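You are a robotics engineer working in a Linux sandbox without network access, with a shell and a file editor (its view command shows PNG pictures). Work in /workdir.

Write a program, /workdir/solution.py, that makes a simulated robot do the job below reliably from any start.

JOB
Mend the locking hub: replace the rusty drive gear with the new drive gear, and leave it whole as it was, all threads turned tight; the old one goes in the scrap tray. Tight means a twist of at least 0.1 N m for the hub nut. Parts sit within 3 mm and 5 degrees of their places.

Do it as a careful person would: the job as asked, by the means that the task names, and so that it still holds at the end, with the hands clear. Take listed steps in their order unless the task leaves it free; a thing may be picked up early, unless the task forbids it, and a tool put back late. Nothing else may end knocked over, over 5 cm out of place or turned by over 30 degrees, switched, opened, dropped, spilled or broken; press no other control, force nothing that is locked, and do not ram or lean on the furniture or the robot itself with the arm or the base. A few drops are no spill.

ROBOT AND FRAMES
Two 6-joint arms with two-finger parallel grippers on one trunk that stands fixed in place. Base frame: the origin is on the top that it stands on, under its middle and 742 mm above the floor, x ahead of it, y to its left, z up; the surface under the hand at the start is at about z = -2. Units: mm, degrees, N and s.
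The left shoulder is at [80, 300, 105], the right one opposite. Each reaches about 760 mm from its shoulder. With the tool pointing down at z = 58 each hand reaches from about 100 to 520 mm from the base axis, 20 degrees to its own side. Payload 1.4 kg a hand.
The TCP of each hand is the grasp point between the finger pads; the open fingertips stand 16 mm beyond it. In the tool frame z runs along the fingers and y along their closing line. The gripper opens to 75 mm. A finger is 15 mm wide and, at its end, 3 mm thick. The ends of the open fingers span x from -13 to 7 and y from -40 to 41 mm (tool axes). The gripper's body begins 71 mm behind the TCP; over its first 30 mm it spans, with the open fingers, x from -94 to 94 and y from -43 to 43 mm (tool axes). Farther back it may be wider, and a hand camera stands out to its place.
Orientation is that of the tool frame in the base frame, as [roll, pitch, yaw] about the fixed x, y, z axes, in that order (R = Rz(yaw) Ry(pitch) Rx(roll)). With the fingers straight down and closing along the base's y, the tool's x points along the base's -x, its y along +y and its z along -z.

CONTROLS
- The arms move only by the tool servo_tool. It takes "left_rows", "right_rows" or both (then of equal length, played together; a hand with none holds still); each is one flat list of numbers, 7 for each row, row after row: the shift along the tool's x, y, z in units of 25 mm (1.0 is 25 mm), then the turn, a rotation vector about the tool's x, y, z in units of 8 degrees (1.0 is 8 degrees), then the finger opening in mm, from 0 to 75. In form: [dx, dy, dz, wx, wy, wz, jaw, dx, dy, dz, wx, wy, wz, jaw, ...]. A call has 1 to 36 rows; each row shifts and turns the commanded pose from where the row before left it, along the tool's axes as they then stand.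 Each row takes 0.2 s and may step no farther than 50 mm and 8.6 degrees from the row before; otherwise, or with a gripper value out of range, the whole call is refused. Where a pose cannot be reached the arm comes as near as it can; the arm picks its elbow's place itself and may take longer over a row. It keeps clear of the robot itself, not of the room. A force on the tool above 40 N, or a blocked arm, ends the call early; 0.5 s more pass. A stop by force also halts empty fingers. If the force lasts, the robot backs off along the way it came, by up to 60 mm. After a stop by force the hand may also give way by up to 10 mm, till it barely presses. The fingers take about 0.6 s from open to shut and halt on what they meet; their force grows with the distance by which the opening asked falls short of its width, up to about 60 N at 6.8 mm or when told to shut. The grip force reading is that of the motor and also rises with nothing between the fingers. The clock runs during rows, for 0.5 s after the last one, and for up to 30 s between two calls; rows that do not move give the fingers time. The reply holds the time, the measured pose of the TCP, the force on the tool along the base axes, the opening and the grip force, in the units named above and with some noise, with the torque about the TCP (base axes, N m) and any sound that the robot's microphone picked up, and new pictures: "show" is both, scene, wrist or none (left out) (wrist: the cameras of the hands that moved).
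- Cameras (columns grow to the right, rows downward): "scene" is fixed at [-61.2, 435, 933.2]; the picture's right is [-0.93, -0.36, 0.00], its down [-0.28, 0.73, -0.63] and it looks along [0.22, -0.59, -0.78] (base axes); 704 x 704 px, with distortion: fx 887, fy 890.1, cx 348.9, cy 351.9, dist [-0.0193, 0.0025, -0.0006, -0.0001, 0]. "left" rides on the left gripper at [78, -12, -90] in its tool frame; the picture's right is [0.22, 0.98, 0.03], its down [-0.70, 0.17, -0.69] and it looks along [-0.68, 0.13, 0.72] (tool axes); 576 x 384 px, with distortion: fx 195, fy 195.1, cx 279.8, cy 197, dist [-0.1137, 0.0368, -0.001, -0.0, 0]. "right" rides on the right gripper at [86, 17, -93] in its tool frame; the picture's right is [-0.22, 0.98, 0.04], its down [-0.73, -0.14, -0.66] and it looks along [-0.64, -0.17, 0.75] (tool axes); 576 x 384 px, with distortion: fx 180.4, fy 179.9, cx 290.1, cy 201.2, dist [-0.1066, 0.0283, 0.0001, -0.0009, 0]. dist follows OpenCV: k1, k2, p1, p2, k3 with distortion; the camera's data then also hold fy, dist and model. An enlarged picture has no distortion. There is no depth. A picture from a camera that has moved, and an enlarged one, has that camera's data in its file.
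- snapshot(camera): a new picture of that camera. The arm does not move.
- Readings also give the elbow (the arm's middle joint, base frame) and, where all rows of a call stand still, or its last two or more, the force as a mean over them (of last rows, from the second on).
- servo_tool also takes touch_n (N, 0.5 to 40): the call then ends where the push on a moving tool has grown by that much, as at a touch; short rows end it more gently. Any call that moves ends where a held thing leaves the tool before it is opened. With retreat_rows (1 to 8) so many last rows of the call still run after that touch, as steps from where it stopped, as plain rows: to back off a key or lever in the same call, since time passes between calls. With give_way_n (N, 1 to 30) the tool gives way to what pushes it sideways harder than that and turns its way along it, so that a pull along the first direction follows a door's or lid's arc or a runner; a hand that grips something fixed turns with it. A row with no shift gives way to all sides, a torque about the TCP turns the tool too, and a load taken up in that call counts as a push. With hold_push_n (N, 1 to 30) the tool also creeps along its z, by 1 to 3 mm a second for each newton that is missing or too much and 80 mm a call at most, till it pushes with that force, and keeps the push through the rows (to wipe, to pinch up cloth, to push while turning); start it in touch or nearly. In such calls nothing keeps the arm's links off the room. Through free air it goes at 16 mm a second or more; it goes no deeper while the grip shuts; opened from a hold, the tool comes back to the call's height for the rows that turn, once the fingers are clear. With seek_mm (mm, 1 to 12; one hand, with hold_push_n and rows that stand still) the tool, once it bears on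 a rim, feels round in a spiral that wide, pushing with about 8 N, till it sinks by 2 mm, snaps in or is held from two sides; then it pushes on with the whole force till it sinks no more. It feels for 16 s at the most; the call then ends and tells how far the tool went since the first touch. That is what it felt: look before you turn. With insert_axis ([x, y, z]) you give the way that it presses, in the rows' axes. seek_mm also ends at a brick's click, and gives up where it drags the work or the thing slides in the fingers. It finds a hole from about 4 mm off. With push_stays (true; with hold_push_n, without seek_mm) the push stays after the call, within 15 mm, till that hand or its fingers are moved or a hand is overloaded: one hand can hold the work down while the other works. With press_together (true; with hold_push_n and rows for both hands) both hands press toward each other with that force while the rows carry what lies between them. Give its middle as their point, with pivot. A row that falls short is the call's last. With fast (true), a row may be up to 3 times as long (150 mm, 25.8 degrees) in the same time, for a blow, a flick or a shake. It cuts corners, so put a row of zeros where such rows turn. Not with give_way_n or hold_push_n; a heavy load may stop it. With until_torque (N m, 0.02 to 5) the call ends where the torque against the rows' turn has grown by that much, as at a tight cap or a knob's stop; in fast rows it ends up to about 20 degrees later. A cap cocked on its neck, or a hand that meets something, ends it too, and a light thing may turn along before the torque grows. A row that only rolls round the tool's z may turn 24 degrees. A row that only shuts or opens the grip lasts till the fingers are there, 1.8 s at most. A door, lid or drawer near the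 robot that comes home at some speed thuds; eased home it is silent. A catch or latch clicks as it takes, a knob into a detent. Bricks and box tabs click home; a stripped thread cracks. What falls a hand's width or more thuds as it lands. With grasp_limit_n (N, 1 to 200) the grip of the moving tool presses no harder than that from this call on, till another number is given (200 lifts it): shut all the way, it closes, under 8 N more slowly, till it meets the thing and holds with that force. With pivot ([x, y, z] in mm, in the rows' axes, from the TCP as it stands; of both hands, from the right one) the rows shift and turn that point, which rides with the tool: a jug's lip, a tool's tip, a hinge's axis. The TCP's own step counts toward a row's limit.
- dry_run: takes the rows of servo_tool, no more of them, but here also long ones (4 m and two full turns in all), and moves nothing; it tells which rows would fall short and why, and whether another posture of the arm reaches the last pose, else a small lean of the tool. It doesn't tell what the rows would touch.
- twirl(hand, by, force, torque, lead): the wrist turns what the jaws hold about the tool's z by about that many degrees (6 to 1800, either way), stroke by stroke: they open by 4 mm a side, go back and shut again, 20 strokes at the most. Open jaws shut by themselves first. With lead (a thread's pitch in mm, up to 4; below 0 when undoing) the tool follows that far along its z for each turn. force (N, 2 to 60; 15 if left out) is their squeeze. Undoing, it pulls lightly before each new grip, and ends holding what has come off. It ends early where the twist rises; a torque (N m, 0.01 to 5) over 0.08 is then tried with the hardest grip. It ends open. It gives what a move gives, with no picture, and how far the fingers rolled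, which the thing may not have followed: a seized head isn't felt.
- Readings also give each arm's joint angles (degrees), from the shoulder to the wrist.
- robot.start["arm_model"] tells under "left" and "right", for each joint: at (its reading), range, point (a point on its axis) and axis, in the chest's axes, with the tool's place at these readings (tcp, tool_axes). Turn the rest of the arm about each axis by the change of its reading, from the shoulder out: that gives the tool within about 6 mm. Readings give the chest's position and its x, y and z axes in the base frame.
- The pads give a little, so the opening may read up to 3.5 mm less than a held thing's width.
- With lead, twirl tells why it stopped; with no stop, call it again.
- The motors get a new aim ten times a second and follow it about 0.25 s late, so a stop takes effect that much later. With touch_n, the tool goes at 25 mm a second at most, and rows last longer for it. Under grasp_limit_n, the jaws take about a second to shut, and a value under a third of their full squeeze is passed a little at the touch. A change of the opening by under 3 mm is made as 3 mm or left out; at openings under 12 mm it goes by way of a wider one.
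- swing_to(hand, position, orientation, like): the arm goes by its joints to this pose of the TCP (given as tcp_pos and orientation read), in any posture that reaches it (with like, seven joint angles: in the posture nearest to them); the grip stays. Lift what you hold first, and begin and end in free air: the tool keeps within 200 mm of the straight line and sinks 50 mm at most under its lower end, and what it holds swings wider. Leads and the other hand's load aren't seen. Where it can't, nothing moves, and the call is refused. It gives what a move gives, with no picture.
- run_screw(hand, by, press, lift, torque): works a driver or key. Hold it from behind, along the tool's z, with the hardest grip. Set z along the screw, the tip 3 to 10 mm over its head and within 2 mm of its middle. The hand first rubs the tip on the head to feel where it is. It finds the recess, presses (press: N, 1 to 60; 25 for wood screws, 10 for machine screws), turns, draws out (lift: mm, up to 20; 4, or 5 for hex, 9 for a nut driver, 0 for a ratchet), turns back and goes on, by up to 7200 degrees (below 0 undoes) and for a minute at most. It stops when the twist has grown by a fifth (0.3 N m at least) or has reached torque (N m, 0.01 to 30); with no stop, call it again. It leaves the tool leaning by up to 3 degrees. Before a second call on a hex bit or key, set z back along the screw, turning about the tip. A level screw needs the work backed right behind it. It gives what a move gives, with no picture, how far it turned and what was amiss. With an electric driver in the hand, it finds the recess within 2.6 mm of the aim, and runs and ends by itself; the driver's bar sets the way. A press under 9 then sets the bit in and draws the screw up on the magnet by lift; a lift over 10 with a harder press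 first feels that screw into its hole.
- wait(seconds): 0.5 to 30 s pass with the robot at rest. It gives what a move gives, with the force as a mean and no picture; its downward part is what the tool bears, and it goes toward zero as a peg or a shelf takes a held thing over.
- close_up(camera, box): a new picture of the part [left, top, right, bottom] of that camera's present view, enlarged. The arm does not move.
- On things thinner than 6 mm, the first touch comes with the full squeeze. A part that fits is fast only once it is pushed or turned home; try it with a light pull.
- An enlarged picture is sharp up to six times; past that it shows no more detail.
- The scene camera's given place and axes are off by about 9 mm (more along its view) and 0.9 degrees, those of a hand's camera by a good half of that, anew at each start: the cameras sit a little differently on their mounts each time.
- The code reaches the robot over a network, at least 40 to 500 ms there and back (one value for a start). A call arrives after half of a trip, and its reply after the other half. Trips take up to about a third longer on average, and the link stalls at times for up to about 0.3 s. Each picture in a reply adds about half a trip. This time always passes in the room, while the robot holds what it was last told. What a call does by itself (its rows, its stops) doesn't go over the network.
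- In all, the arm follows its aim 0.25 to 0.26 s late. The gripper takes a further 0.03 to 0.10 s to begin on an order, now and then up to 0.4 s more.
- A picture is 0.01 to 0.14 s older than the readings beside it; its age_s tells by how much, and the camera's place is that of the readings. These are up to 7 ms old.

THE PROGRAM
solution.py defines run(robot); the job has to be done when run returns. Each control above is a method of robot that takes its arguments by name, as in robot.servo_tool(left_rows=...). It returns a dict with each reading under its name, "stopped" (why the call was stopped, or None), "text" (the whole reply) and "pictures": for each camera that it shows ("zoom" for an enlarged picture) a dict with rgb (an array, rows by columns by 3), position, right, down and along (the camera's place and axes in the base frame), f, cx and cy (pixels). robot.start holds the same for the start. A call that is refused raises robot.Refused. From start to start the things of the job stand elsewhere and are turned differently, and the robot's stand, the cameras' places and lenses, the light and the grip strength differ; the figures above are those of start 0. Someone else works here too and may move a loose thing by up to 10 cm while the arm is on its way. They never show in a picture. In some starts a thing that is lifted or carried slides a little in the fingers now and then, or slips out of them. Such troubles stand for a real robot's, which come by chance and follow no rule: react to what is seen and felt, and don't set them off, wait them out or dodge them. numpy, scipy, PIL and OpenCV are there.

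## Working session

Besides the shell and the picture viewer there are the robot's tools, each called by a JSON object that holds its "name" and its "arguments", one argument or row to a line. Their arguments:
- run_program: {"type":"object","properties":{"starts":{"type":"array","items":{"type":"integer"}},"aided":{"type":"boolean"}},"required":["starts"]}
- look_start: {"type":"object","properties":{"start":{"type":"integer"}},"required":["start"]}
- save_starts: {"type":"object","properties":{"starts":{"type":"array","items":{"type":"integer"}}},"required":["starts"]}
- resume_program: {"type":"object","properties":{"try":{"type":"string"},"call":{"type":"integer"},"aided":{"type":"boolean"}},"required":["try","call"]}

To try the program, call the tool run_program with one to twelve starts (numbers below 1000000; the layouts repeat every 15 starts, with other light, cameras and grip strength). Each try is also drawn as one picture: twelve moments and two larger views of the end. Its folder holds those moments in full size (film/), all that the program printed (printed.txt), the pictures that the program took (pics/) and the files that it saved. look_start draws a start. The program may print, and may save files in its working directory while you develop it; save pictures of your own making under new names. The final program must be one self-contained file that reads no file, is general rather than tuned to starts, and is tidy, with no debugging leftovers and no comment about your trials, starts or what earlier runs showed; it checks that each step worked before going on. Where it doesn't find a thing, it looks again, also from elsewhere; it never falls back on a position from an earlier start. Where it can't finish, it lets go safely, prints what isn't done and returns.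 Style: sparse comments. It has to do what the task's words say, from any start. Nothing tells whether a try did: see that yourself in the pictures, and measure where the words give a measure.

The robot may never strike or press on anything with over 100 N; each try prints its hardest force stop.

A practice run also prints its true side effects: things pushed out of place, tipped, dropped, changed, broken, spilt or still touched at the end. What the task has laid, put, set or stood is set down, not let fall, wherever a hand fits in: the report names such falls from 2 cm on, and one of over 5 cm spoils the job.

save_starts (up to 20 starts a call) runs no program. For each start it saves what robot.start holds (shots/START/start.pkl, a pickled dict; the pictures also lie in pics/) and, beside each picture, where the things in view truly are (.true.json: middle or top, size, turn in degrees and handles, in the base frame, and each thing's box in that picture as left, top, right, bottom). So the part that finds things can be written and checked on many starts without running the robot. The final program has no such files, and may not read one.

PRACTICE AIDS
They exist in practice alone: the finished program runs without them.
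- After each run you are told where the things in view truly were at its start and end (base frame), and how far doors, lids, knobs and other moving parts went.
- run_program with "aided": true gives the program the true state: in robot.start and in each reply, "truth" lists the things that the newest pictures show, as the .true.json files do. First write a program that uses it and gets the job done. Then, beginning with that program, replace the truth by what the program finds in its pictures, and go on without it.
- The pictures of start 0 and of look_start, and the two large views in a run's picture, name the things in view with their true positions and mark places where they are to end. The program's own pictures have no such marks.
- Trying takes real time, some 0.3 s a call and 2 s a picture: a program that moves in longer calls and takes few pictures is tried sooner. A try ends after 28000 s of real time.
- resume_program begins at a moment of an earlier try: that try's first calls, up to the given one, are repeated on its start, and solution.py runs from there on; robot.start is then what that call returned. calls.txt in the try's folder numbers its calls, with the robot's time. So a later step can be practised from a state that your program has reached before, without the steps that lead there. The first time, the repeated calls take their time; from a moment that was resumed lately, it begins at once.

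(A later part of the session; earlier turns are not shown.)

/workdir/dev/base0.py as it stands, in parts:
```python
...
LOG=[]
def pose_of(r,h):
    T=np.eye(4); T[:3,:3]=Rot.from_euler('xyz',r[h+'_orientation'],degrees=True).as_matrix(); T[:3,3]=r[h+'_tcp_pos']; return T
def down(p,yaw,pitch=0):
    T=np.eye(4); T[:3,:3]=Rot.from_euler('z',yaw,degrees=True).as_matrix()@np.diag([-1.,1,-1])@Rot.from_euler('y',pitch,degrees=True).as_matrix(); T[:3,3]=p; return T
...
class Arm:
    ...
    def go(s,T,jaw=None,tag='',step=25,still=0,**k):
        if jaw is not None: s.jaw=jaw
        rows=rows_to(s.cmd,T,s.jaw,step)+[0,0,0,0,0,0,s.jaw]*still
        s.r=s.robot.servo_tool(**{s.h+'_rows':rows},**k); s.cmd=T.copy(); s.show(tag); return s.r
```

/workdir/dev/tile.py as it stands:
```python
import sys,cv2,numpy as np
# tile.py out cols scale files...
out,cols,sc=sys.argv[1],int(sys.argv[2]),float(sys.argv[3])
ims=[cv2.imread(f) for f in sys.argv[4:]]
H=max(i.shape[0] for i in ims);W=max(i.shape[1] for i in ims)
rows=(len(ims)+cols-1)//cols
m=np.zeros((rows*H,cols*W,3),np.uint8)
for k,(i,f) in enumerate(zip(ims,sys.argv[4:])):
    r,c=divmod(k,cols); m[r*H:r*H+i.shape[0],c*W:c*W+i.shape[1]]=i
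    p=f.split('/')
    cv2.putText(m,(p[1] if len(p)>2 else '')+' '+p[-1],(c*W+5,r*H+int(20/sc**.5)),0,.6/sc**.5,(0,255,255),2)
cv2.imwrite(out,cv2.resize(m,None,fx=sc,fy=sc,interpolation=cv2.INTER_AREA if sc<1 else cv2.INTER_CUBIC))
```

```bash
cd /workdir && cut -c1-260 runs/003_start0/printed.txt | head -90; ls runs/003_start0/pics | grep png | tr '\n' ' '
```

```text
/workdir/runs/003_start0 ['Refused', 'start']
start t 0.0 pos [ 395.9 -295.7  122.6] err [0. 0. 0.] [0. 0. 0.] q [0.5, 25.9, 0.0, 73.5, 82.2, 89.6, 0.2] F [-0.8, 0.3, 0.1] [0.0, 0.0, 0.02] jaw 75.0 0.0 None
zero t 0.8 pos [ 395.9 -295.7  122.6] err [0. 0. 0.] [0. 0. 0.] q [0.5, 25.9, 0.0, 73.5, 82.2, 89.6, 0.2] F [-0.1, -0.2, -1.1] [-0.01, -0.02, -0.03] jaw 75.0 0.0 None
zero t 1.7 pos [ 395.9 -295.7  122.6] err [0. 0. 0.] [0. 0. 0.] q [0.5, 25.9, 0.0, 73.5, 82.2, 89.6, 0.2] F [0.3, 0.1, 0.2] [-0.03, -0.03, 0.0] jaw 75.0 0.0 None
up t 3.2 pos [ 358.9 -296.   165.3] err [ 28.9   0.  -34.7] [0.2 0.5 0.3] q [0.6, 17.0, 0.0, 75.8, 87.6, 89.8, 0.3] F [1.5, 0.3, 0.8] [0.02, -0.03, 0.0] jaw 75.0 0.0 None
time_s: 3.2
left_tcp_pos: [396.7, 295.8, 117.3]
left_orientation: [-179.6, -0.9, -179.9]
left_contact_force: [0.1, -0.5, -0.1]
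left_torque: [0.0, 0.03, 0.0]
left_opening: 75.0
left_grasp_force: 0.1
left_joint angles: [0.5, 25.2, 0.0, 75.6, 80.1, 89.6, 0.6]
left_elbow: [192.0, 299.0, 344.2]
right_tcp_pos: [358.9, -296.0, 165.3]
right_orientation: [179.8, -0.5, -179.7]
right_contact_force: [1.5, 0.3, 0.8]
right_torque: [0.02, -0.03, 0.0]
right_opening: 75.0
right_grasp_force: 0.0
right_joint angles: [0.6, 17.0, 0.0, 75.8, 87.6, 89.8, 0.3]
right_elbow: [156.9, -298.9, 357.1]
right hand out of reach, approached as far as the arm can: row 4 (row 4: joint 4 at its end (1 is at the shoulder); short by 21.0 mm and 0.0 degrees)
right joints allow a turn about the tool's z of: [120.0, -120.0]
chest position: [0.1, 0.2, 105.0]
chest axes: [[1.0, 0.0, 0.0], [0.0, 1.0, 0.0], [0.0, 0.0, 1.0]]
zero t 4.2 pos [ 358.9 -296.   165.3] err [ 28.9   0.  -34.7] [0.2 0.5 0.3] q [0.6, 17.0, 0.0, 75.8, 87.6, 89.8, 0.3] F [1.2, -0.8, 0.6] [0.03, -0.05, 0.0] jaw 75.0 0.1 None
hub t 6.7 pos [ 202.7 -165.9  139.8] err [ 26.7   0.1 -30.2] [0.28 0.71 0.1 ] q [43.1, -6.7, 0.0, 107.6, 79.4, 89.3, -2.0] F [1.2, 0.4, 1.5] [-0.03, 0.01, 0.03] jaw 75.0 0.1 None
zero t 8.3 pos [ 202.6 -165.9  139.8] err [ 26.6   0.1 -30.2] [0.28 0.71 0.1 ] q [43.1, -6.7, 0.0, 107.6, 79.4, 89.3, -2.0] F [-0.1, 0.8, 0.2] [0.02, 0.02, 0.02] jaw 75.0 0.0 None
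time_s: 8.3
left_tcp_pos: [396.7, 295.8, 117.3]
left_orientation: [-179.6, -0.9, -179.9]
left_contact_force: [-1.0, -0.4, -0.3]
left_mean force: [-0.12, 0.18, -0.21]
left_torque: [-0.01, -0.01, 0.01]
left_opening: 75.0
left_grasp_force: 0.1
left_joint angles: [0.5, 25.2, 0.0, 75.6, 80.1, 89.6, 0.6]
left_elbow: [192.0, 299.0, 344.2]
right_tcp_pos: [202.6, -165.9, 139.8]
right_orientation: [179.3, -0.3, -134.9]
right_contact_force: [-0.1, 0.8, 0.2]
right_mean force: [0.95, 0.75, 0.66]
right_torque: [0.02, 0.02, 0.02]
right_opening: 75.0
right_grasp_force: 0.0
right_joint angles: [43.1, -6.7, 0.0, 107.6, 79.4, 89.3, -2.0]
right_elbow: [52.1, -307.0, 366.9]
right joints allow a turn about the tool's z of: [130.0, -120.0]
chest position: [0.1, 0.2, 105.0]
chest axes: [[1.0, 0.0, 0.0], [0.0, 1.0, 0.0], [0.0, 0.0, 1.0]]
0.90 times; it has an f, cx and cy of its own dict_keys(['stopped', 'text', '0.90 times; it has an f, cx and cy of its own', 'truth', 'pictures']) {'position': array([ 131.7, -215.3,  233.2]), 'right': array([-0.54,  0.84, -0.03]), 'down': array([0.62, 0.42, 0
0.90 times; it has an f, cx and cy of its own {'position': array([ 131.7, -215.3,  233.2]), 'right': array([-0.54,  0.84, -0.03]), 'down': array([0.62, 0.42, 0.66]), 'along': array([ 0.57,  0.34, -0.75]), 'f': 163.2, 'cx': 288.4, 'cy': 202.1, 'age_s': 0.037, '
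1.79 times; it has an f, cx and cy of its own {'position': array([ 131.7, -215.3,  233.2]), 'right': array([-0.54,  0.84, -0.03]), 'down': array([0.62, 0.42, 0.66]), 'along': array([ 0.57,  0.34, -0.75]), 'f': 322.2, 'cx': 267.5, 'cy': 194.4, 'age_s': 0.028, '
step0 1 t 10.3 pos [ 202.7 -166.4  139.1] err [ 25.7  -0.4 -30.9] [ 0.28  0.71 -0.  ] q [43.0, -6.7, 0.0, 107.8, 79.3, 89.3, -2.1] F [0.5, 0.7, 0.4] [0.02, 0.05, -0.01] jaw 75.0 0.0 None
step0 1 t 11.2 pos [ 202.9 -166.6  139.2] err [ 24.9  -0.6 -30.8] [ 0.28  0.71 -0.  ] q [42.9, -6.7, 0.0, 107.8, 79.3, 89.3, -2.1] F [-0.3, 0.4, 0.3] [-0.05, 0.02, 0.0] jaw 75.0 0.1 None
step0 1 t 12.1 pos [ 203.2 -166.8  139.1] err [ 24.2  -0.8 -30.9] [ 0.28  0.71 -0.1 ] q [42.8, -6.7, 0.0, 107.8, 79.3, 89.3, -2.1] F [-0.5, -0.5, -0.2] [0.02, 0.02, -0.02] jaw 75.0 0.0 None
step0 1 t 13.0 pos [ 203.5 -166.9  139.1] err [ 23.5  -0.9 -30.9] [ 0.28  0.71 -0.2 ] q [42.7, -6.7, 0.0, 107.8, 79.3, 89.3, -2.1] F [-0.5, 1.4, -0.4] [-0.01, 0.02, -0.02] jaw 75.0 0.0 None
step0 1 t 13.9 pos [ 203.9 -167.2  139.1] err [ 22.9  -1.2 -30.9] [ 0.28  0.71 -0.3 ] q [42.6, -6.7, 0.0, 107.8, 79.3, 89.3, -2.1] F [0.0, -1.1, -1.3] [-0.04, 0.04, 0.02] jaw 75.0 0.0 None
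step0 -1 t 14.8 pos [ 203.7 -167.1  139.1] err [ 23.7  -1.1 -30.9] [ 0.28  0.71 -0.2 ] q [42.7, -6.7, 0.0, 107.8, 79.3, 89.3, -2.1] F [0.2, -0.4, 0.2] [0.02, 0.01, 0.0] jaw 75.0 0.2 None
step0 -1 t 15.7 pos [ 203.5 -166.9  139.2] err [ 24.5  -0.9 -30.8] [ 0.28  0.71 -0.2 ] q [42.7, -6.7, 0.0, 107.8, 79.3, 89.3, -2.1] F [0.5, -0.1, 0.2] [-0.02, 0.05, 0.03] jaw 75.0 0.0 None
step0 -1 t 16.6 pos [ 203.4 -166.8  139.2] err [ 25.4  -0.8 -30.8] [ 0.28  0.71 -0.1 ] q [42.8, -6.7, 0.0, 107.8, 79.3, 89.3, -2.1] F [0.8, -0.1, -0.9] [-0.01, 0.03, 0.01] jaw 75.0 0.0 None
step0 -1 t 17.5 pos [ 203.1 -166.6  139.2] err [ 26.1  -0.6 -30.8] [ 0.28  0.71 -0.  ] q [42.9, -6.7, 0.0, 107.8, 79.3, 89.3, -2.1] F [0.9, 1.0, 0.9] [0.0, 0.03, 0.03] jaw 75.0 0.2 None
step0 -1 t 18.4 pos [ 202.8 -166.7  139.3] err [ 26.8  -0.7 -30.7] [ 0.28  0.71 -0.1 ] q [42.9, -6.9, 0.0, 107.9, 79.3, 89.3, -2.0] F [0.5, 1.5, 0.7] [0.01, 0.05, 0.02] jaw 75.0 0.1 None
step1 1 t 19.3 pos [ 201.8 -165.9  139.2] err [ 25.8  -0.9 -30.8] [ 0.28  0.71 -0.  ] q [43.2, -6.9, 0.0, 107.9, 79.3, 89.3, -1.8] F [1.4, 1.7, 1.1] [0.05, 0.0, 0.04] jaw 75.0 0.1 None
step1 1 t 20.2 pos [ 201.4 -165.4  139.2] err [ 25.4  -1.4 -30.8] [ 0.28  0.71 -0.  ] q [43.3, -6.9, 0.0, 107.8, 79.3, 89.3, -1.6] F [-0.1, 0.4, -0.3] [0.01, -0.03, 0.05] jaw 75.0 0.0 None
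step1 1 t 21.1 pos [ 201.2 -165.3  139.3] err [ 25.2  -2.3 -30.7] [ 0.28  0.71 -0.  ] q [43.4, -6.9, 0.0, 107.8, 79.3, 89.3, -1.6] F [0.4, -0.3, 0.4] [0.0, 0.01, 0.04] jaw 75.0 0.0 None
step1 1 t 22.0 pos [ 200.6 -164.4  139.2] err [ 24.6  -2.4 -30.8] [ 0.28  0.71 -0.  ] q [43.7, -6.9, 0.0, 107.8, 79.3, 89.3, -1.3] F [-0.4, -0.4, -0.4] [-0.01, 0.01, 0.01] jaw 75.0 0.1 None
step1 1 t 22.9 pos [ 199.8 -163.6  139.2] err [ 23.8  -2.6 -30.8] [ 0.28  0.71 -0.  ] q [43.9, -6.8, 0.0, 107.8, 79.3, 89.3, -1.1] F [0.2, -1.6, -0.8] [0.0, 0.0, 0.01] jaw 75.0 0.0 None
step1 -1 t 23.8 pos [ 200.8 -163.9  139.3] err [ 24.8  -1.9 -30.7] [ 0.42  0.57 -0.1 ] q [43.7, -6.9, 0.0, 107.8, 79.2, 89.3, -1.2] F [0.9, 1.6, 0.8] [0.0, 0.03, 0.0] jaw 75.0 0.0 None
step1 -1 t 24.7 pos [ 200.6 -163.6  139.3] err [ 24.6  -0.6 -30.7] [ 0.42  0.57 -0.  ] q [43.8, -6.9, 0.0, 107.8, 79.2, 89.3, -1.2] F [-0.4, 0.5, -0.7] [-0.02, 0.05, -0.01] jaw 75.0 0.0 None
step1 -1 t 25.6 pos [ 200.9 -163.9  139.3] err [ 24.9   0.1 -30.7] [ 0.42  0.57 -0.1 ] q [43.7, -6.9, 0.0, 107.8, 79.2, 89.3, -1.2] F [0.6, 0.0, 0.4] [0.02, 0.06, 0.0] jaw 75.0 0.0 None
step1 -1 t 26.5 pos [ 201.1 -164.2  139.3] err [ 25.1   0.8 -30.7] [ 0.43  0.56 -0.2 ] q [43.6, -6.9, 0.0, 107.9, 79.2, 89.3, -1.2] F [0.9, 0.6, 0.3] [-0.02, 0.01, -0.02] jaw 75.0 0.1 None
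step1 -1 t 27.4 pos [ 201.3 -164.5  139.3] err [ 25.3   1.5 -30.7] [ 0.43  0.56 -0.2 ] q [43.5, -6.9, 0.0, 107.9, 79.2, 89.3, -1.3] F [1.3, -0.2, 0.9] [-0.07, 0.0, -0.02] jaw 75.0 0.1 None
step2 1 t 28.2 pos [ 201.1 -164.7  139.7] err [ 25.1   1.3 -31.3] [ 0.5   0.49 -0.2 ] q [43.5, -7.0, 0.0, 107.9, 79.2, 89.3, -1.3] F [0.0, 0.7, 0.0] [0.03, 0.0, 0.0] jaw 75.0 0.0 None
step2 1 t 29.1 pos [ 201.3 -165.   139.7] err [ 25.3   1.  -32.3] [ 0.43  0.56 -0.3 ] q [43.4, -7.0, 0.0, 107.8, 79.2, 89.3, -1.4] F [-0.6, 0.6, -0.7] [0.0, -0.03, -0.01] jaw 75.0 0.0 None
step2 1 t 30.0 pos [ 200.6 -165.5  140. ] err [ 24.6   0.5 -33. ] [ 0.35  0.64 -0.2 ] q [43.4, -7.0, 0.0, 107.8, 79.4, 89.3, -1.4] F [0.4, 1.5, -0.5] [0.04, 0.01, -0.01] jaw 75.0 0.0 None
step2 1 t 30.9 pos [ 200.2 -166.   140.1] err [ 24.2   0.  -33.9] [ 0.21  0.78 -0.2 ] q [43.4, -7.0, 0.0, 107.8, 79.6, 89.3, -1.4] F [0.6, 0.1, -1.4] [0.0, 0.01, 0.01] jaw 75.0 0.1 None
step2 1 t 31.8 pos [ 200.4 -166.1  141.1] err [ 24.4  -0.1 -33.9] [ 0.21  0.78 -0.3 ] q [43.3, -7.0, 0.0, 107.6, 79.8, 89.3, -1.4] F [-0.5, -0.9, -1.2] [0.01, 0.01, 0.0] jaw 75.0 0.0 None
step2 -1 t 32.7 pos [ 200.5 -166.   141. ] err [ 24.5   0.  -33. ] [ 0.21  0.78 -0.3 ] q [43.3, -7.0, 0.0, 107.6, 79.8, 89.3, -1.4] F [-0.6, 0.3, -0.3] [-0.02, 0.01, -0.01] jaw 75.0 0.0 None
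step2 -1 t 33.6 pos [ 200.6 -165.9  140.9] err [ 24.6   0.1 -32.1] [ 0.28  0.71 -0.3 ] q [43.3, -7.0, 0.0, 107.6, 79.7, 89.3, -1.4] F [1.0, -0.1, 0.0] [0.0, -0.01, 0.02] jaw 75.0 0.1 None
step2 -1 t 34.5 pos [ 200.8 -165.7  140.9] err [ 24.8   0.3 -31.1] [ 0.28  0.71 -0.3 ] q [43.3, -7.0, 0.0, 107.6, 79.7, 89.3, -1.4] F [1.1, 0.8, 0.7] [-0.02, 0.01, -0.02] jaw 75.0 0.0 None
step2 -1 t 35.4 pos [ 201.1 -165.3  140.6] err [ 25.1   0.7 -30.4] [ 0.43  0.56 -0.3 ] q [43.3, -7.0, 0.0, 107.6, 79.5, 89.3, -1.4] F [0.5, 0.8, 1.2] [0.0, 0.02, -0.03] jaw 75.0 0.0 None
step2 -1 t 36.3 pos [ 200.9 -166.   139.3] err [ 24.9   0.  -30.7] [ 0.28  0.71 -0.3 ] q [43.2, -7.0, 0.0, 108.0, 79.3, 89.3, -1.5] F [0.6, 0.3, 0.7] [-0.01, 0.03, 0.0] jaw 75.0 0.1 None
yaw-45 t 39.4 pos [ 203.6 -165.8  139.7] err [ 27.6   0.2 -30.3] [ 0.5  -0.07  0.8 ] q [30.3, -15.2, 0.0, 114.4, 80.4, 89.6, 74.5] F [0.8, 1.0, 0.0] [0.0, -0.04, 0.03] jaw 75.0 0.1 None
yaw0 t 41.5 pos [ 198.8 -168.6  138.3] err [ 22.8  -2.6 -31.7] [-0.1  0.8 -0.3] q [35.4, -9.6, 0.0, 110.5, 79.8, 89.6, 35.7] F [0.7, 0.4, 0.2] [0.02, 0.02, 0.01] jaw 75.0 0.1 None
yaw90 t 44.9 pos [ 202.3 -166.2  139. ] err [ 26.3  -0.2 -31. ] [ 0.3  0.5 -0.4] q [50.9, -9.5, 0.0, 110.0, 79.6, 89.5, -38.7] F [0.2, -0.6, -0.4] [0.01, 0.0, -0.03] jaw 75.0 0.1 None
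yaw135 t 46.9 pos [ 203.2 -164.9  139.2] err [ 27.2   1.1 -30.8] [ 0.35  0.21 -0.5 ] q [55.7, -15.6, 0.0, 114.7, 80.8, 89.6, -78.8] F [1.4, 1.0, 1.2] [0.04, 0.02, -0.01] jaw 75.0 0.0 None
right hand would fall short: row 1 (row 1: joint 4 at its end (1 is at the shoulder); short by 470.0 mm and 0.0 degrees; no clear posture reaches the last pose from here)
{'stopped': None, 'text': 'every row is in reach', 'every row is in reach': '', 'truth': [{'name': 'new drive gear', 'centre': [131.0, -8.0, 8.0], 'size': [45.0, 44.0, 20.0], 'yaw': -134.0, 'tilt': 0, 'foot_top_z': [-2.0, 18.0]}, {'name': 'hub cap', 'centre': 
000_left.png 000_right.png 000_scene.png 005_right.png 005_scene.png 007_zoom.png 008_zoom.png 009_zoom.png 010_zoom.png 046_right.png 046_scene.png 047_right.png 047_scene.png 048_right.png 048_scene.png 049_right.png 049_scene.png 
```

```bash
cd /workdir && P=runs/003_start0/pics; python3 dev/tile.py dev/t.png 3 1.1 $P/005_right.png $P/007_zoom.png $P/009_zoom.png $P/046_right.png $P/048_right.png $P/049_right.png; python3 dev/tile.py dev/t2.png 3 0.8 $P/005_scene.png $P/010_zoom.png $P/049_scene.png; grep times runs/003_start0/printed.txt | cut -c200-
```

```text
': array([-0.54,  0.84, -0.03]), 'down': array([0.62, 0.42, 0.66]), 'along': array([ 0.57,  0.34, -0.75]), 'f': 163.2, 'cx': 289.4, 'cy': 202.1, 'age_s': 0.023, 'rgb': (384, 576, 3)}
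75]), 'f': 163.2, 'cx': 288.4, 'cy': 202.1, 'age_s': 0.037, 'rgb': (384, 576, 3)}
75]), 'f': 322.2, 'cx': 267.5, 'cy': 194.4, 'age_s': 0.028, 'rgb': (384, 576, 3)}
```

View /workdir/dev/t.png

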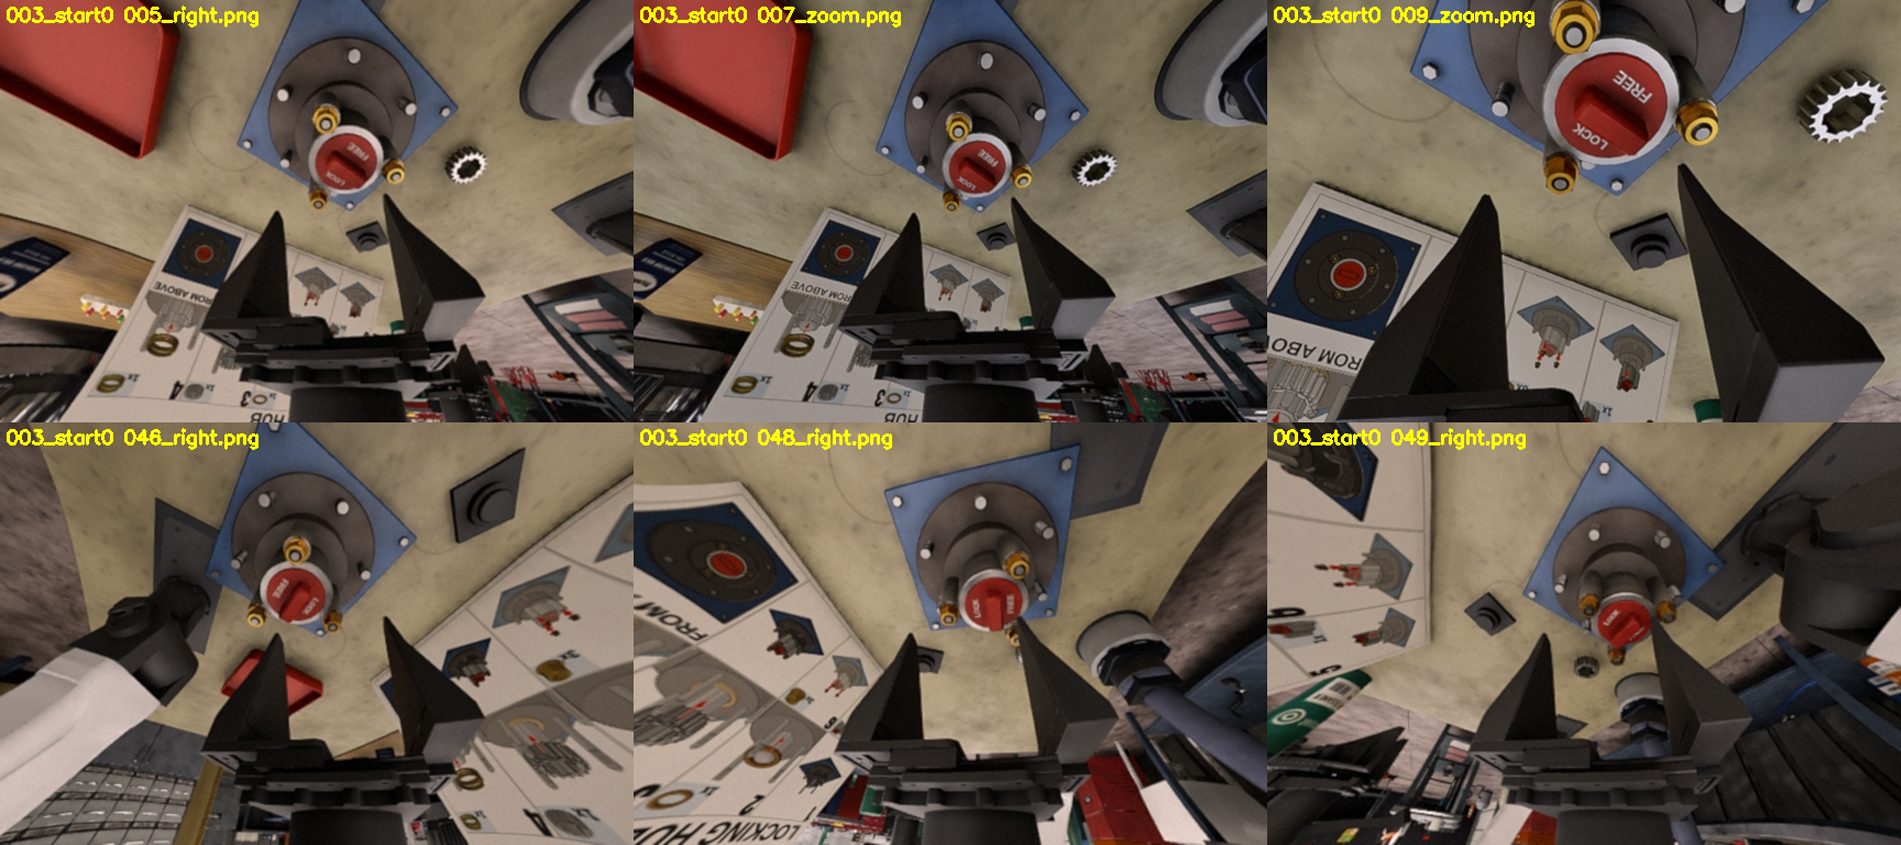

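View /workdir/dev/t2.png

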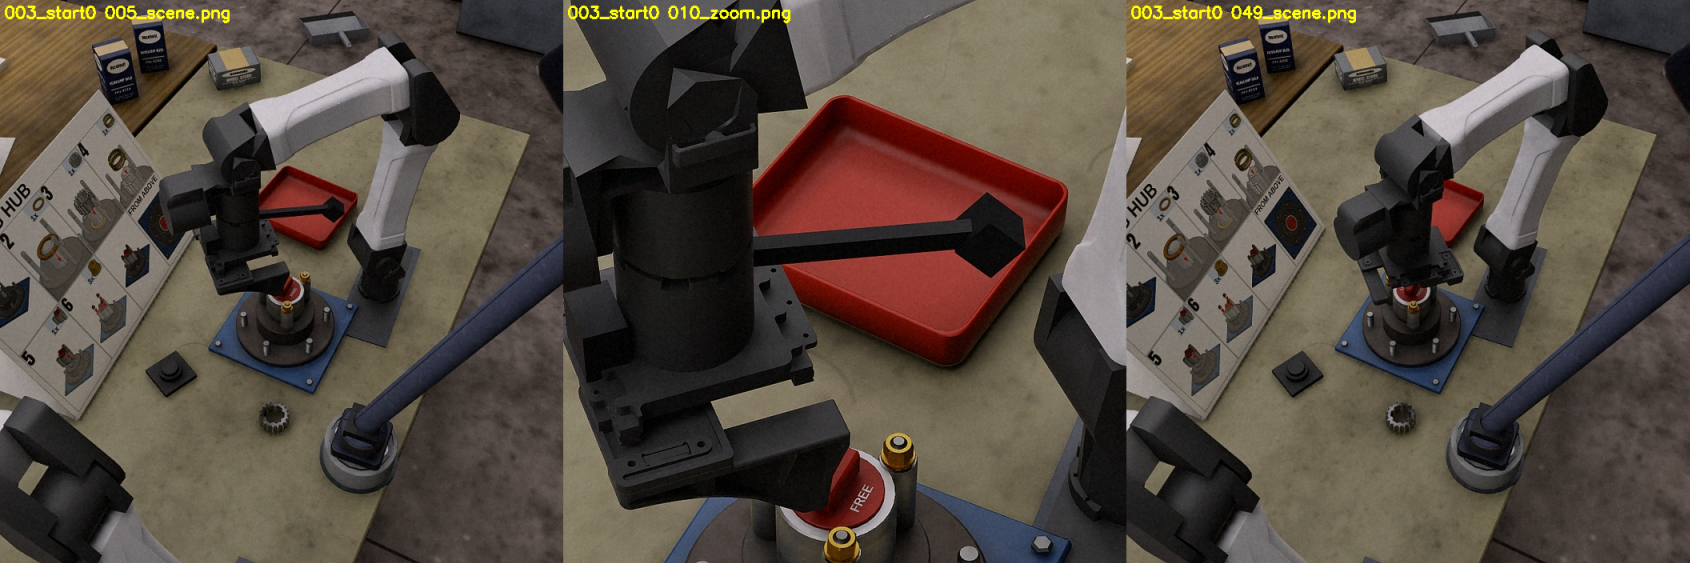

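```bash
cd /workdir && cat > dev/kin.py <<'E'
import numpy as np,pickle
from scipy.spatial.transform import Rotation as Rot
np.set_printoptions(precision=2,suppress=True,linewidth=160)
J=[0,1,3,4,5,6]
class Kin:
    def __init__(s,start,h):
        m=start['arm_model'][h]; C=np.array(start['chest position'])
        s.at=np.array(m['at'])[J]; s.rng=np.array(m['range'])[J]
        s.pt=np.array(m['point'])[J]+C; s.ax=np.array(m['axis'])[J]; s.ax/=np.linalg.norm(s.ax,axis=1)[:,None]
        s.T0=np.eye(4); s.T0[:3,3]=m['tcp']+C; s.T0[:3,:3]=Rot.from_matrix(np.array(m['tool_axes']).T).as_matrix()
    def fk(s,q,full=False):
        T=np.eye(4);P=[];A=[]
        for i in range(6):
            P.append(T[:3,:3]@s.pt[i]+T[:3,3]);A.append(T[:3,:3]@s.ax[i])
            R=Rot.from_rotvec(s.ax[i]*np.radians(q[i]-s.at[i])).as_matrix()
            E=np.eye(4);E[:3,:3]=R;E[:3,3]=s.pt[i]-R@s.pt[i];T=T@E
        T=T@s.T0
        return (T,np.array(P),np.array(A)) if full else T
    def ik(s,G,q):
        q=np.array(q,float)
        for it in range(40):
            T,P,A=s.fk(q,True)
            e=np.r_[G[:3,3]-T[:3,3],200*Rot.from_matrix(G[:3,:3]@T[:3,:3].T).as_rotvec()]
            if np.linalg.norm(e)<.01:break
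            Jm=np.vstack([np.cross(A,T[:3,3]-P).T,200*A.T])
            d=np.degrees(np.linalg.solve(Jm.T@Jm+25*np.eye(6),Jm.T@e)); q+=d/max(1,abs(d).max()/20)
        return q,np.linalg.norm(e)
if __name__=='__main__':
    exec(open('dev/base0.py').read())
    st=pickle.load(open('shots/0/start.pkl','rb'))
    k=Kin(st,'right'); print(k.fk(np.array(st['right_joint angles'])[J]),pose_of(st,'right'))
    print(k.fk([55.7, -15.6, 114.7, 80.8, 89.6, -78.8]))
    T,P,A=k.fk([0,0,90,90,90,0],True);print(T,P,A)
    for r in (40,60,80,100,130,160,200,250,300,350,400,450,500):
        o=[]
        for pitch in (0,-5,-10,-20):
            zm=None
            for z in range(0,300,2):
                q,e=k.ik(down([60+r,-300,z],0,pitch),[0,10,90,70,90,0])
                if e<1 and (q>k.rng[:,0]).all() and (q<k.rng[:,1]).all(): zm=z;qm=q
            o.append(zm)
        print(r,o,k.ik(down([60+r,-300,110],0,0),[0,10,90,70,90,0])[0])
E
time python3 dev/kin.py
```

```text
[[  -1.     -0.     -0.03  396.24]
 [  -0.01    1.      0.01 -295.52]
 [   0.03    0.01   -1.    122.71]
 [   0.      0.      0.      1.  ]] [[  -1.     -0.     -0.03  395.9 ]
 [  -0.      1.      0.01 -295.7 ]
 [   0.03    0.01   -1.    122.6 ]
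 [   0.      0.      0.      1.  ]]
[[   0.7    -0.71   -0.    203.07]
 [  -0.71   -0.7     0.01 -164.66]
 [  -0.01   -0.     -1.    139.14]
 [   0.      0.      0.      1.  ]]
[[  -1.      0.     -0.    281.12]
 [   0.      1.      0.   -299.77]
 [   0.      0.     -1.    188.7 ]
 [   0.      0.      0.      1.  ]] [[  60.1  -299.8    64.1 ]
 [  80.1  -299.76  105.  ]
 [  80.04 -299.81  369.06]
 [ 325.05 -299.77  428.96]
 [ 364.58 -299.78  354.97]
 [ 325.08 -299.81  319.72]] [[ 0.  0.  1.]
 [ 0.  1.  0.]
 [ 0.  1.  0.]
 [ 0.  1.  0.]
 [-1. -0.  0.]
 [-0.  0. -1.]]
40 [106, 108, 110, 116] [ -0.15 -43.7  134.98  88.71  90.    -0.16]
60 [122, 128, 134, 148] [ -0.12 -38.75 133.51  85.23  90.    -0.13]
80 [136, 144, 152, 174] [ -0.1  -33.83 131.67  82.16  90.    -0.11]
100 [148, 158, 168, 194] [ -0.09 -28.98 129.47  79.51  90.    -0.09]
130 [162, 174, 186, 216] [ -0.07 -21.87 125.56  76.31  90.    -0.08]
160 [172, 186, 200, 234] [ -0.06 -14.96 120.93  74.02  90.    -0.07]
200 [178, 194, 212, 248] [ -0.05  -6.03 113.71  72.32  90.    -0.06]
250 [178, 198, 218, 258] [ -0.04   4.84 102.96  72.2   90.    -0.05]
300 [168, 190, 214, 258] [-0.04 15.78 89.97 74.24 90.   -0.04]
350 [146, 174, 198, 250] [-0.03 27.49 73.75 78.76 90.   -0.04]
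400 [112, 142, 172, 228] [-0.03 41.91 50.69 87.4  90.   -0.03]
450 [50, 92, 128, 194] [ -0.03  64.36  10.   105.26  90.    -0.03]
500 [None, None, 50, 136] [ -0.02  66.33  10.   101.99  90.    -0.03]
real	0m14.921s
user	0m14.875s
sys	0m0.045s
```

```bash
cd /workdir && cat dev/base0.py > solution.py; cat >> solution.py <<'E'
def proj(p,X):
    d=np.array(X)-p['position']; z=d@p['along']; x=d@p['right']/z; y=d@p['down']/z
    k=p.get('dist',np.zeros(5)); r2=x*x+y*y; g=1+k[0]*r2+k[1]*r2*r2
    return p['cx']+p['f']*x*g,p['cy']+p['f']*y*g,z
PICS=[]
def run(robot):
    tr=robot.start['truth']
    hub=np.mean([t['centre'] for t in tr if t['name']=='hub nut'],0)
    h='right' if hub[1]<0 else 'left'; base=np.array([60,-300 if h=='right' else 300])
    az=np.degrees(np.arctan2(*(hub[:2]-base)[::-1]))
    a=Arm(robot,h)
    def keep(tag,p): PICS.append(dict(tag=tag,pic=p,r={k:v for k,v in a.r.items() if k!='pictures'},h=h))
    def snap(tag):
        p=robot.snapshot(camera=h)['pictures'][h]; keep(tag,p); return p
    def zoom(cam,p,X,hw,tag):
        u,v,z=proj(p,X); w=hw*(1 if cam=='scene' else 1.5)
        keep(tag,robot.close_up(camera=cam,box=[int(u-w),int(v-hw),int(u+w),int(v+hw)])['pictures']['zoom'])
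    sc=robot.start['pictures']['scene']
    zoom('scene',sc,hub-[0,0,70],130,'scene hub')
    zoom('scene',sc,hub-[0,0,20],58,'scene cap')
    a.go(down([280,base[1],130],0),tag='back',still=1)
    for jaw in (75,40,15,0):
        a.go(a.cmd,jaw=jaw,still=4)
        p=snap(f'jaw{jaw}'); T=pose_of(a.r,h)
        zoom(h,p,T[:3,3],48,f'jawzoom{jaw}')
        if jaw in(75,):
            for sg in(-1,1): zoom(h,p,(T@[0,sg*38,5,1])[:3],28,f'tip{sg}')
    a.go(a.cmd,jaw=75,still=3)
    a.go(down([280,base[1],160],0),tag='up')
    for i,(dx,dy,z,yaw,pitch) in enumerate([(0,0,160,0,0),(0,0,160,45,0),(0,0,160,90,0),(0,0,160,45,0),(0,0,160,0,0),(0,0,160,-45,0),(0,0,160,-90,0),(0,0,160,0,0),
            (40,0,160,0,0),(0,0,160,0,0),(0,40,160,0,0),(0,0,160,0,0),(0,-40,160,0,0),(0,0,160,0,0),(0,0,150,0,0),(0,0,160,0,0),(0,0,160,0,-15),(0,0,200,0,-15),(0,0,160,0,0)]):
        a.go(down([hub[0]+dx,hub[1]+dy,z],az+yaw,pitch),tag=f'p{i}',still=1)
        p=snap(f'view{i}')
        if i in(0,2,6):
            zoom(h,p,hub,64,f'zoom{i}')
            zoom('scene',sc,(pose_of(a.r,h)@[0,0,-10,1])[:3],60,f'scenefing{i}')
    pickle.dump(dict(pics=PICS,log=LOG,start=robot.start),open('data.pkl','wb'))
    print('.'*3000)
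E
```

```text
(no output)
```

{"name": "run_program", "arguments": {
  "starts": [0,2,3,10],
  "aided": true
}}

```text
start 0: the program ran to its end; ended at 55 s after 63 calls; force stops 0; side effects: none; picture: runs/004_start0/film.png
truly, at the start (base frame, mm): new drive gear middle [131.0, -8.0, 8.0], turned -134.0 degrees; hub cap middle [184.0, -167.0, 83.0], turned -95.0 degrees; hub nut middle [211.0, -169.0, 106.0], turned -41.0 degrees; hub nut middle [161.0, -134.0, 105.0], turned -137.0 degrees; hub nut middle [156.0, -195.0, 105.0], turned -49.0 degrees; scrap top [239.0, -418.0, 2.0], turned -100.0 degrees; brake cleaner can middle [576.0, 336.0, 91.0], turned -70.0 degrees; leaflet middle [492.0, -107.0, 128.0], turned -90.0 degrees; scrap tray middle [239.0, -418.0, 13.0], turned -100.0 degrees; washer rest middle [306.0, -22.0, 10.0], turned -119.0 degrees; oxygen sensor box middle [787.0, 283.0, 27.0], turned 107.0 degrees
truly, at the end (base frame, mm): new drive gear middle [131.0, -8.0, 8.0], turned -134.0 degrees; hub cap middle [184.0, -167.0, 83.0], turned -95.0 degrees; hub nut middle [211.0, -169.0, 106.0], turned -41.0 degrees; hub nut middle [161.0, -134.0, 105.0], turned -137.0 degrees; hub nut middle [156.0, -195.0, 105.0], turned -49.0 degrees; scrap top [239.0, -418.0, 2.0], turned -100.0 degrees; brake cleaner can middle [576.0, 336.0, 91.0], turned -70.0 degrees; washer rest middle [306.0, -22.0, 10.0], turned -119.0 degrees; scrap tray middle [239.0, -418.0, 13.0], turned -100.0 degrees; leaflet middle [492.0, -107.0, 128.0], turned -90.0 degrees; oxygen sensor box middle [787.0, 283.0, 27.0], turned 107.0 degrees
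................................................................................................................................................................................................................................................................................................................................................................................................................................................................................................................................................................................................................................................................................................................................................................................................................................................................................................................................................................................................................................................................................................................................................................................................................................................................................................................................................................................................................................................................................................................................................................................................................................................................................................................................................................................................................................................................................................................................................................................................................................................................................................................................................................................................................................................................................................................................................................................................................................................................................................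...................................................................................................

start 2: the program ran to its end; ended at 58 s after 63 calls; force stops 0; side effects: none; picture: runs/004_start2/film.png
truly, at the start (base frame, mm): new drive gear middle [160.0, 332.0, 6.0], turned -132.0 degrees; hub cap middle [207.0, 119.0, 87.0], turned -94.0 degrees; hub nut middle [237.0, 117.0, 111.0], turned 12.0 degrees; hub nut middle [182.0, 154.0, 110.0], turned 168.0 degrees; hub nut middle [177.0, 88.0, 110.0], turned 126.0 degrees; scrap top [167.0, -122.0, -1.0], turned -132.0 degrees; washer rest middle [323.0, 320.0, 8.0], turned -101.0 degrees; leaflet middle [479.0, 114.0, 138.0], turned -94.0 degrees; wheel studs box middle [575.0, -390.0, 21.0], turned -93.0 degrees; scrap tray middle [167.0, -122.0, 9.0], turned -132.0 degrees; headlamp bulb box middle [757.0, -342.0, 46.0], turned 135.0 degrees
truly, at the end (base frame, mm): new drive gear middle [160.0, 332.0, 6.0], turned -132.0 degrees; hub cap middle [207.0, 119.0, 87.0], turned -94.0 degrees; hub nut middle [237.0, 117.0, 111.0], turned 12.0 degrees; hub nut middle [182.0, 154.0, 110.0], turned 168.0 degrees; hub nut middle [177.0, 88.0, 110.0], turned 126.0 degrees; scrap top [167.0, -122.0, -1.0], turned -132.0 degrees; wheel studs box middle [575.0, -390.0, 21.0], turned -93.0 degrees; washer rest middle [323.0, 320.0, 8.0], turned -101.0 degrees; scrap tray middle [167.0, -122.0, 9.0], turned -132.0 degrees; leaflet middle [479.0, 114.0, 138.0], turned -94.0 degrees; headlamp bulb box middle [757.0, -342.0, 46.0], turned 135.0 degrees; headlamp bulb box middle [755.0, -497.0, 46.0], turned 144.0 degrees
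................................................................................................................................................................................................................................................................................................................................................................................................................................................................................................................................................................................................................................................................................................................................................................................................................................................................................................................................................................................................................................................................................................................................................................................................................................................................................................................................................................................................................................................................................................................................................................................................................................................................................................................................................................................................................................................................................................................................................................................................................................................................................................................................................................................................................................................................................................................................................................................................................................................................................................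...................................................................................................

start 3: the program ran to its end; ended at 50 s after 63 calls; force stops 0; side effects: none; picture: runs/004_start3/film.png
truly, at the start (base frame, mm): new drive gear middle [-31.0, 105.0, 8.0], turned -101.0 degrees; hub cap middle [173.0, -36.0, 92.0], turned -80.0 degrees; hub nut middle [204.0, -31.0, 117.0], turned 115.0 degrees; hub nut middle [139.0, -7.0, 117.0], turned 3.0 degrees; hub nut middle [151.0, -75.0, 116.0], turned 11.0 degrees; scrap top [267.0, -374.0, 0.0], turned -35.0 degrees; scrap tray middle [267.0, -374.0, 10.0], turned -35.0 degrees; washer rest middle [237.0, 207.0, 10.0], turned -111.0 degrees; brake cleaner can middle [455.0, 524.0, 95.0], turned -26.0 degrees; brake cleaner can cap middle [455.0, 524.0, 188.0], turned -26.0 degrees; leaflet middle [471.0, 7.0, 127.0], turned -76.0 degrees; wheel studs box middle [656.0, -433.0, 21.0], turned -66.0 degrees
truly, at the end (base frame, mm): new drive gear middle [-31.0, 105.0, 8.0], turned -101.0 degrees; hub cap middle [173.0, -36.0, 92.0], turned -80.0 degrees; hub nut middle [204.0, -31.0, 117.0], turned 115.0 degrees; hub nut middle [139.0, -7.0, 117.0], turned 3.0 degrees; hub nut middle [151.0, -75.0, 116.0], turned 11.0 degrees; scrap top [267.0, -374.0, 0.0], turned -35.0 degrees; washer rest middle [237.0, 207.0, 10.0], turned -111.0 degrees; brake cleaner can middle [455.0, 524.0, 95.0], turned -26.0 degrees; brake cleaner can cap middle [455.0, 524.0, 188.0], turned -26.0 degrees; leaflet middle [471.0, 7.0, 127.0], turned -76.0 degrees; scrap tray middle [267.0, -374.0, 10.0], turned -35.0 degrees
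................................................................................................................................................................................................................................................................................................................................................................................................................................................................................................................................................................................................................................................................................................................................................................................................................................................................................................................................................................................................................................................................................................................................................................................................................................................................................................................................................................................................................................................................................................................................................................................................................................................................................................................................................................................................................................................................................................................................................................................................................................................................................................................................................................................................................................................................................................................................................................................................................................................................................................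...................................................................................................

start 10: the program ran to its end; ended at 45 s after 63 calls; force stops 0; side effects: none; picture: runs/004_start10/film.png
truly, at the start (base frame, mm): new drive gear middle [232.0, -7.0, 5.0], turned 75.0 degrees; hub cap middle [101.0, 89.0, 85.0], turned 79.0 degrees; hub nut middle [73.0, 95.0, 109.0], turned -130.0 degrees; hub nut middle [122.0, 52.0, 107.0], turned 79.0 degrees; hub nut middle [135.0, 116.0, 110.0], turned 21.0 degrees; scrap top [247.0, 348.0, -2.0], turned 79.0 degrees; scrap tray middle [247.0, 348.0, 9.0], turned 79.0 degrees
truly, at the end (base frame, mm): new drive gear middle [232.0, -7.0, 5.0], turned 75.0 degrees; hub cap middle [101.0, 89.0, 85.0], turned 79.0 degrees; hub nut middle [73.0, 95.0, 109.0], turned -130.0 degrees; hub nut middle [122.0, 52.0, 107.0], turned 79.0 degrees; hub nut middle [135.0, 116.0, 110.0], turned 21.0 degrees; scrap top [247.0, 348.0, -2.0], turned 79.0 degrees; leaflet middle [-154.0, 171.0, 120.0], turned 89.0 degrees; washer rest middle [-72.0, -98.0, 7.0], turned 127.0 degrees; scrap tray middle [247.0, 348.0, 9.0], turned 79.0 degrees
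................................................................................................................................................................................................................................................................................................................................................................................................................................................................................................................................................................................................................................................................................................................................................................................................................................................................................................................................................................................................................................................................................................................................................................................................................................................................................................................................................................................................................................................................................................................................................................................................................................................................................................................................................................................................................................................................................................................................................................................................................................................................................................................................................................................................................................................................................................................................................................................................................................................................................................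...................................................................................................
```

```bash
cd /workdir; ls runs; ls runs/004_start2/pics | grep png | tr '\n' ' '
```

```text
002_start2
002_start5
003_start0
004_start0
004_start10
004_start2
004_start3
000_left.png 000_right.png 000_scene.png 001_zoom.png 002_zoom.png 005_left.png 006_zoom.png 007_zoom.png 009_zoom.png 011_left.png 012_zoom.png 015_left.png 016_zoom.png 018_left.png 019_zoom.png 024_left.png 025_zoom.png 026_zoom.png 029_left.png 031_left.png 032_zoom.png 033_zoom.png 036_left.png 038_left.png 040_left.png 043_left.png 044_zoom.png 045_zoom.png 048_left.png 050_left.png 052_left.png 054_left.png 057_left.png 059_left.png 061_left.png 064_left.png 066_left.png 068_left.png 070_left.png 073_left.png 
```

```bash
cd /workdir && P=runs/004_start2/pics; python3 dev/tile.py dev/t.png 3 1 $P/006_zoom.png $P/007_zoom.png $P/009_zoom.png $P/012_zoom.png $P/016_zoom.png $P/019_zoom.png $P/024_left.png $P/025_zoom.png $P/018_left.png; python3 dev/tile.py dev/t2.png 3 0.8 $P/026_zoom.png $P/033_zoom.png $P/045_zoom.png
```

```text
(no output)
```

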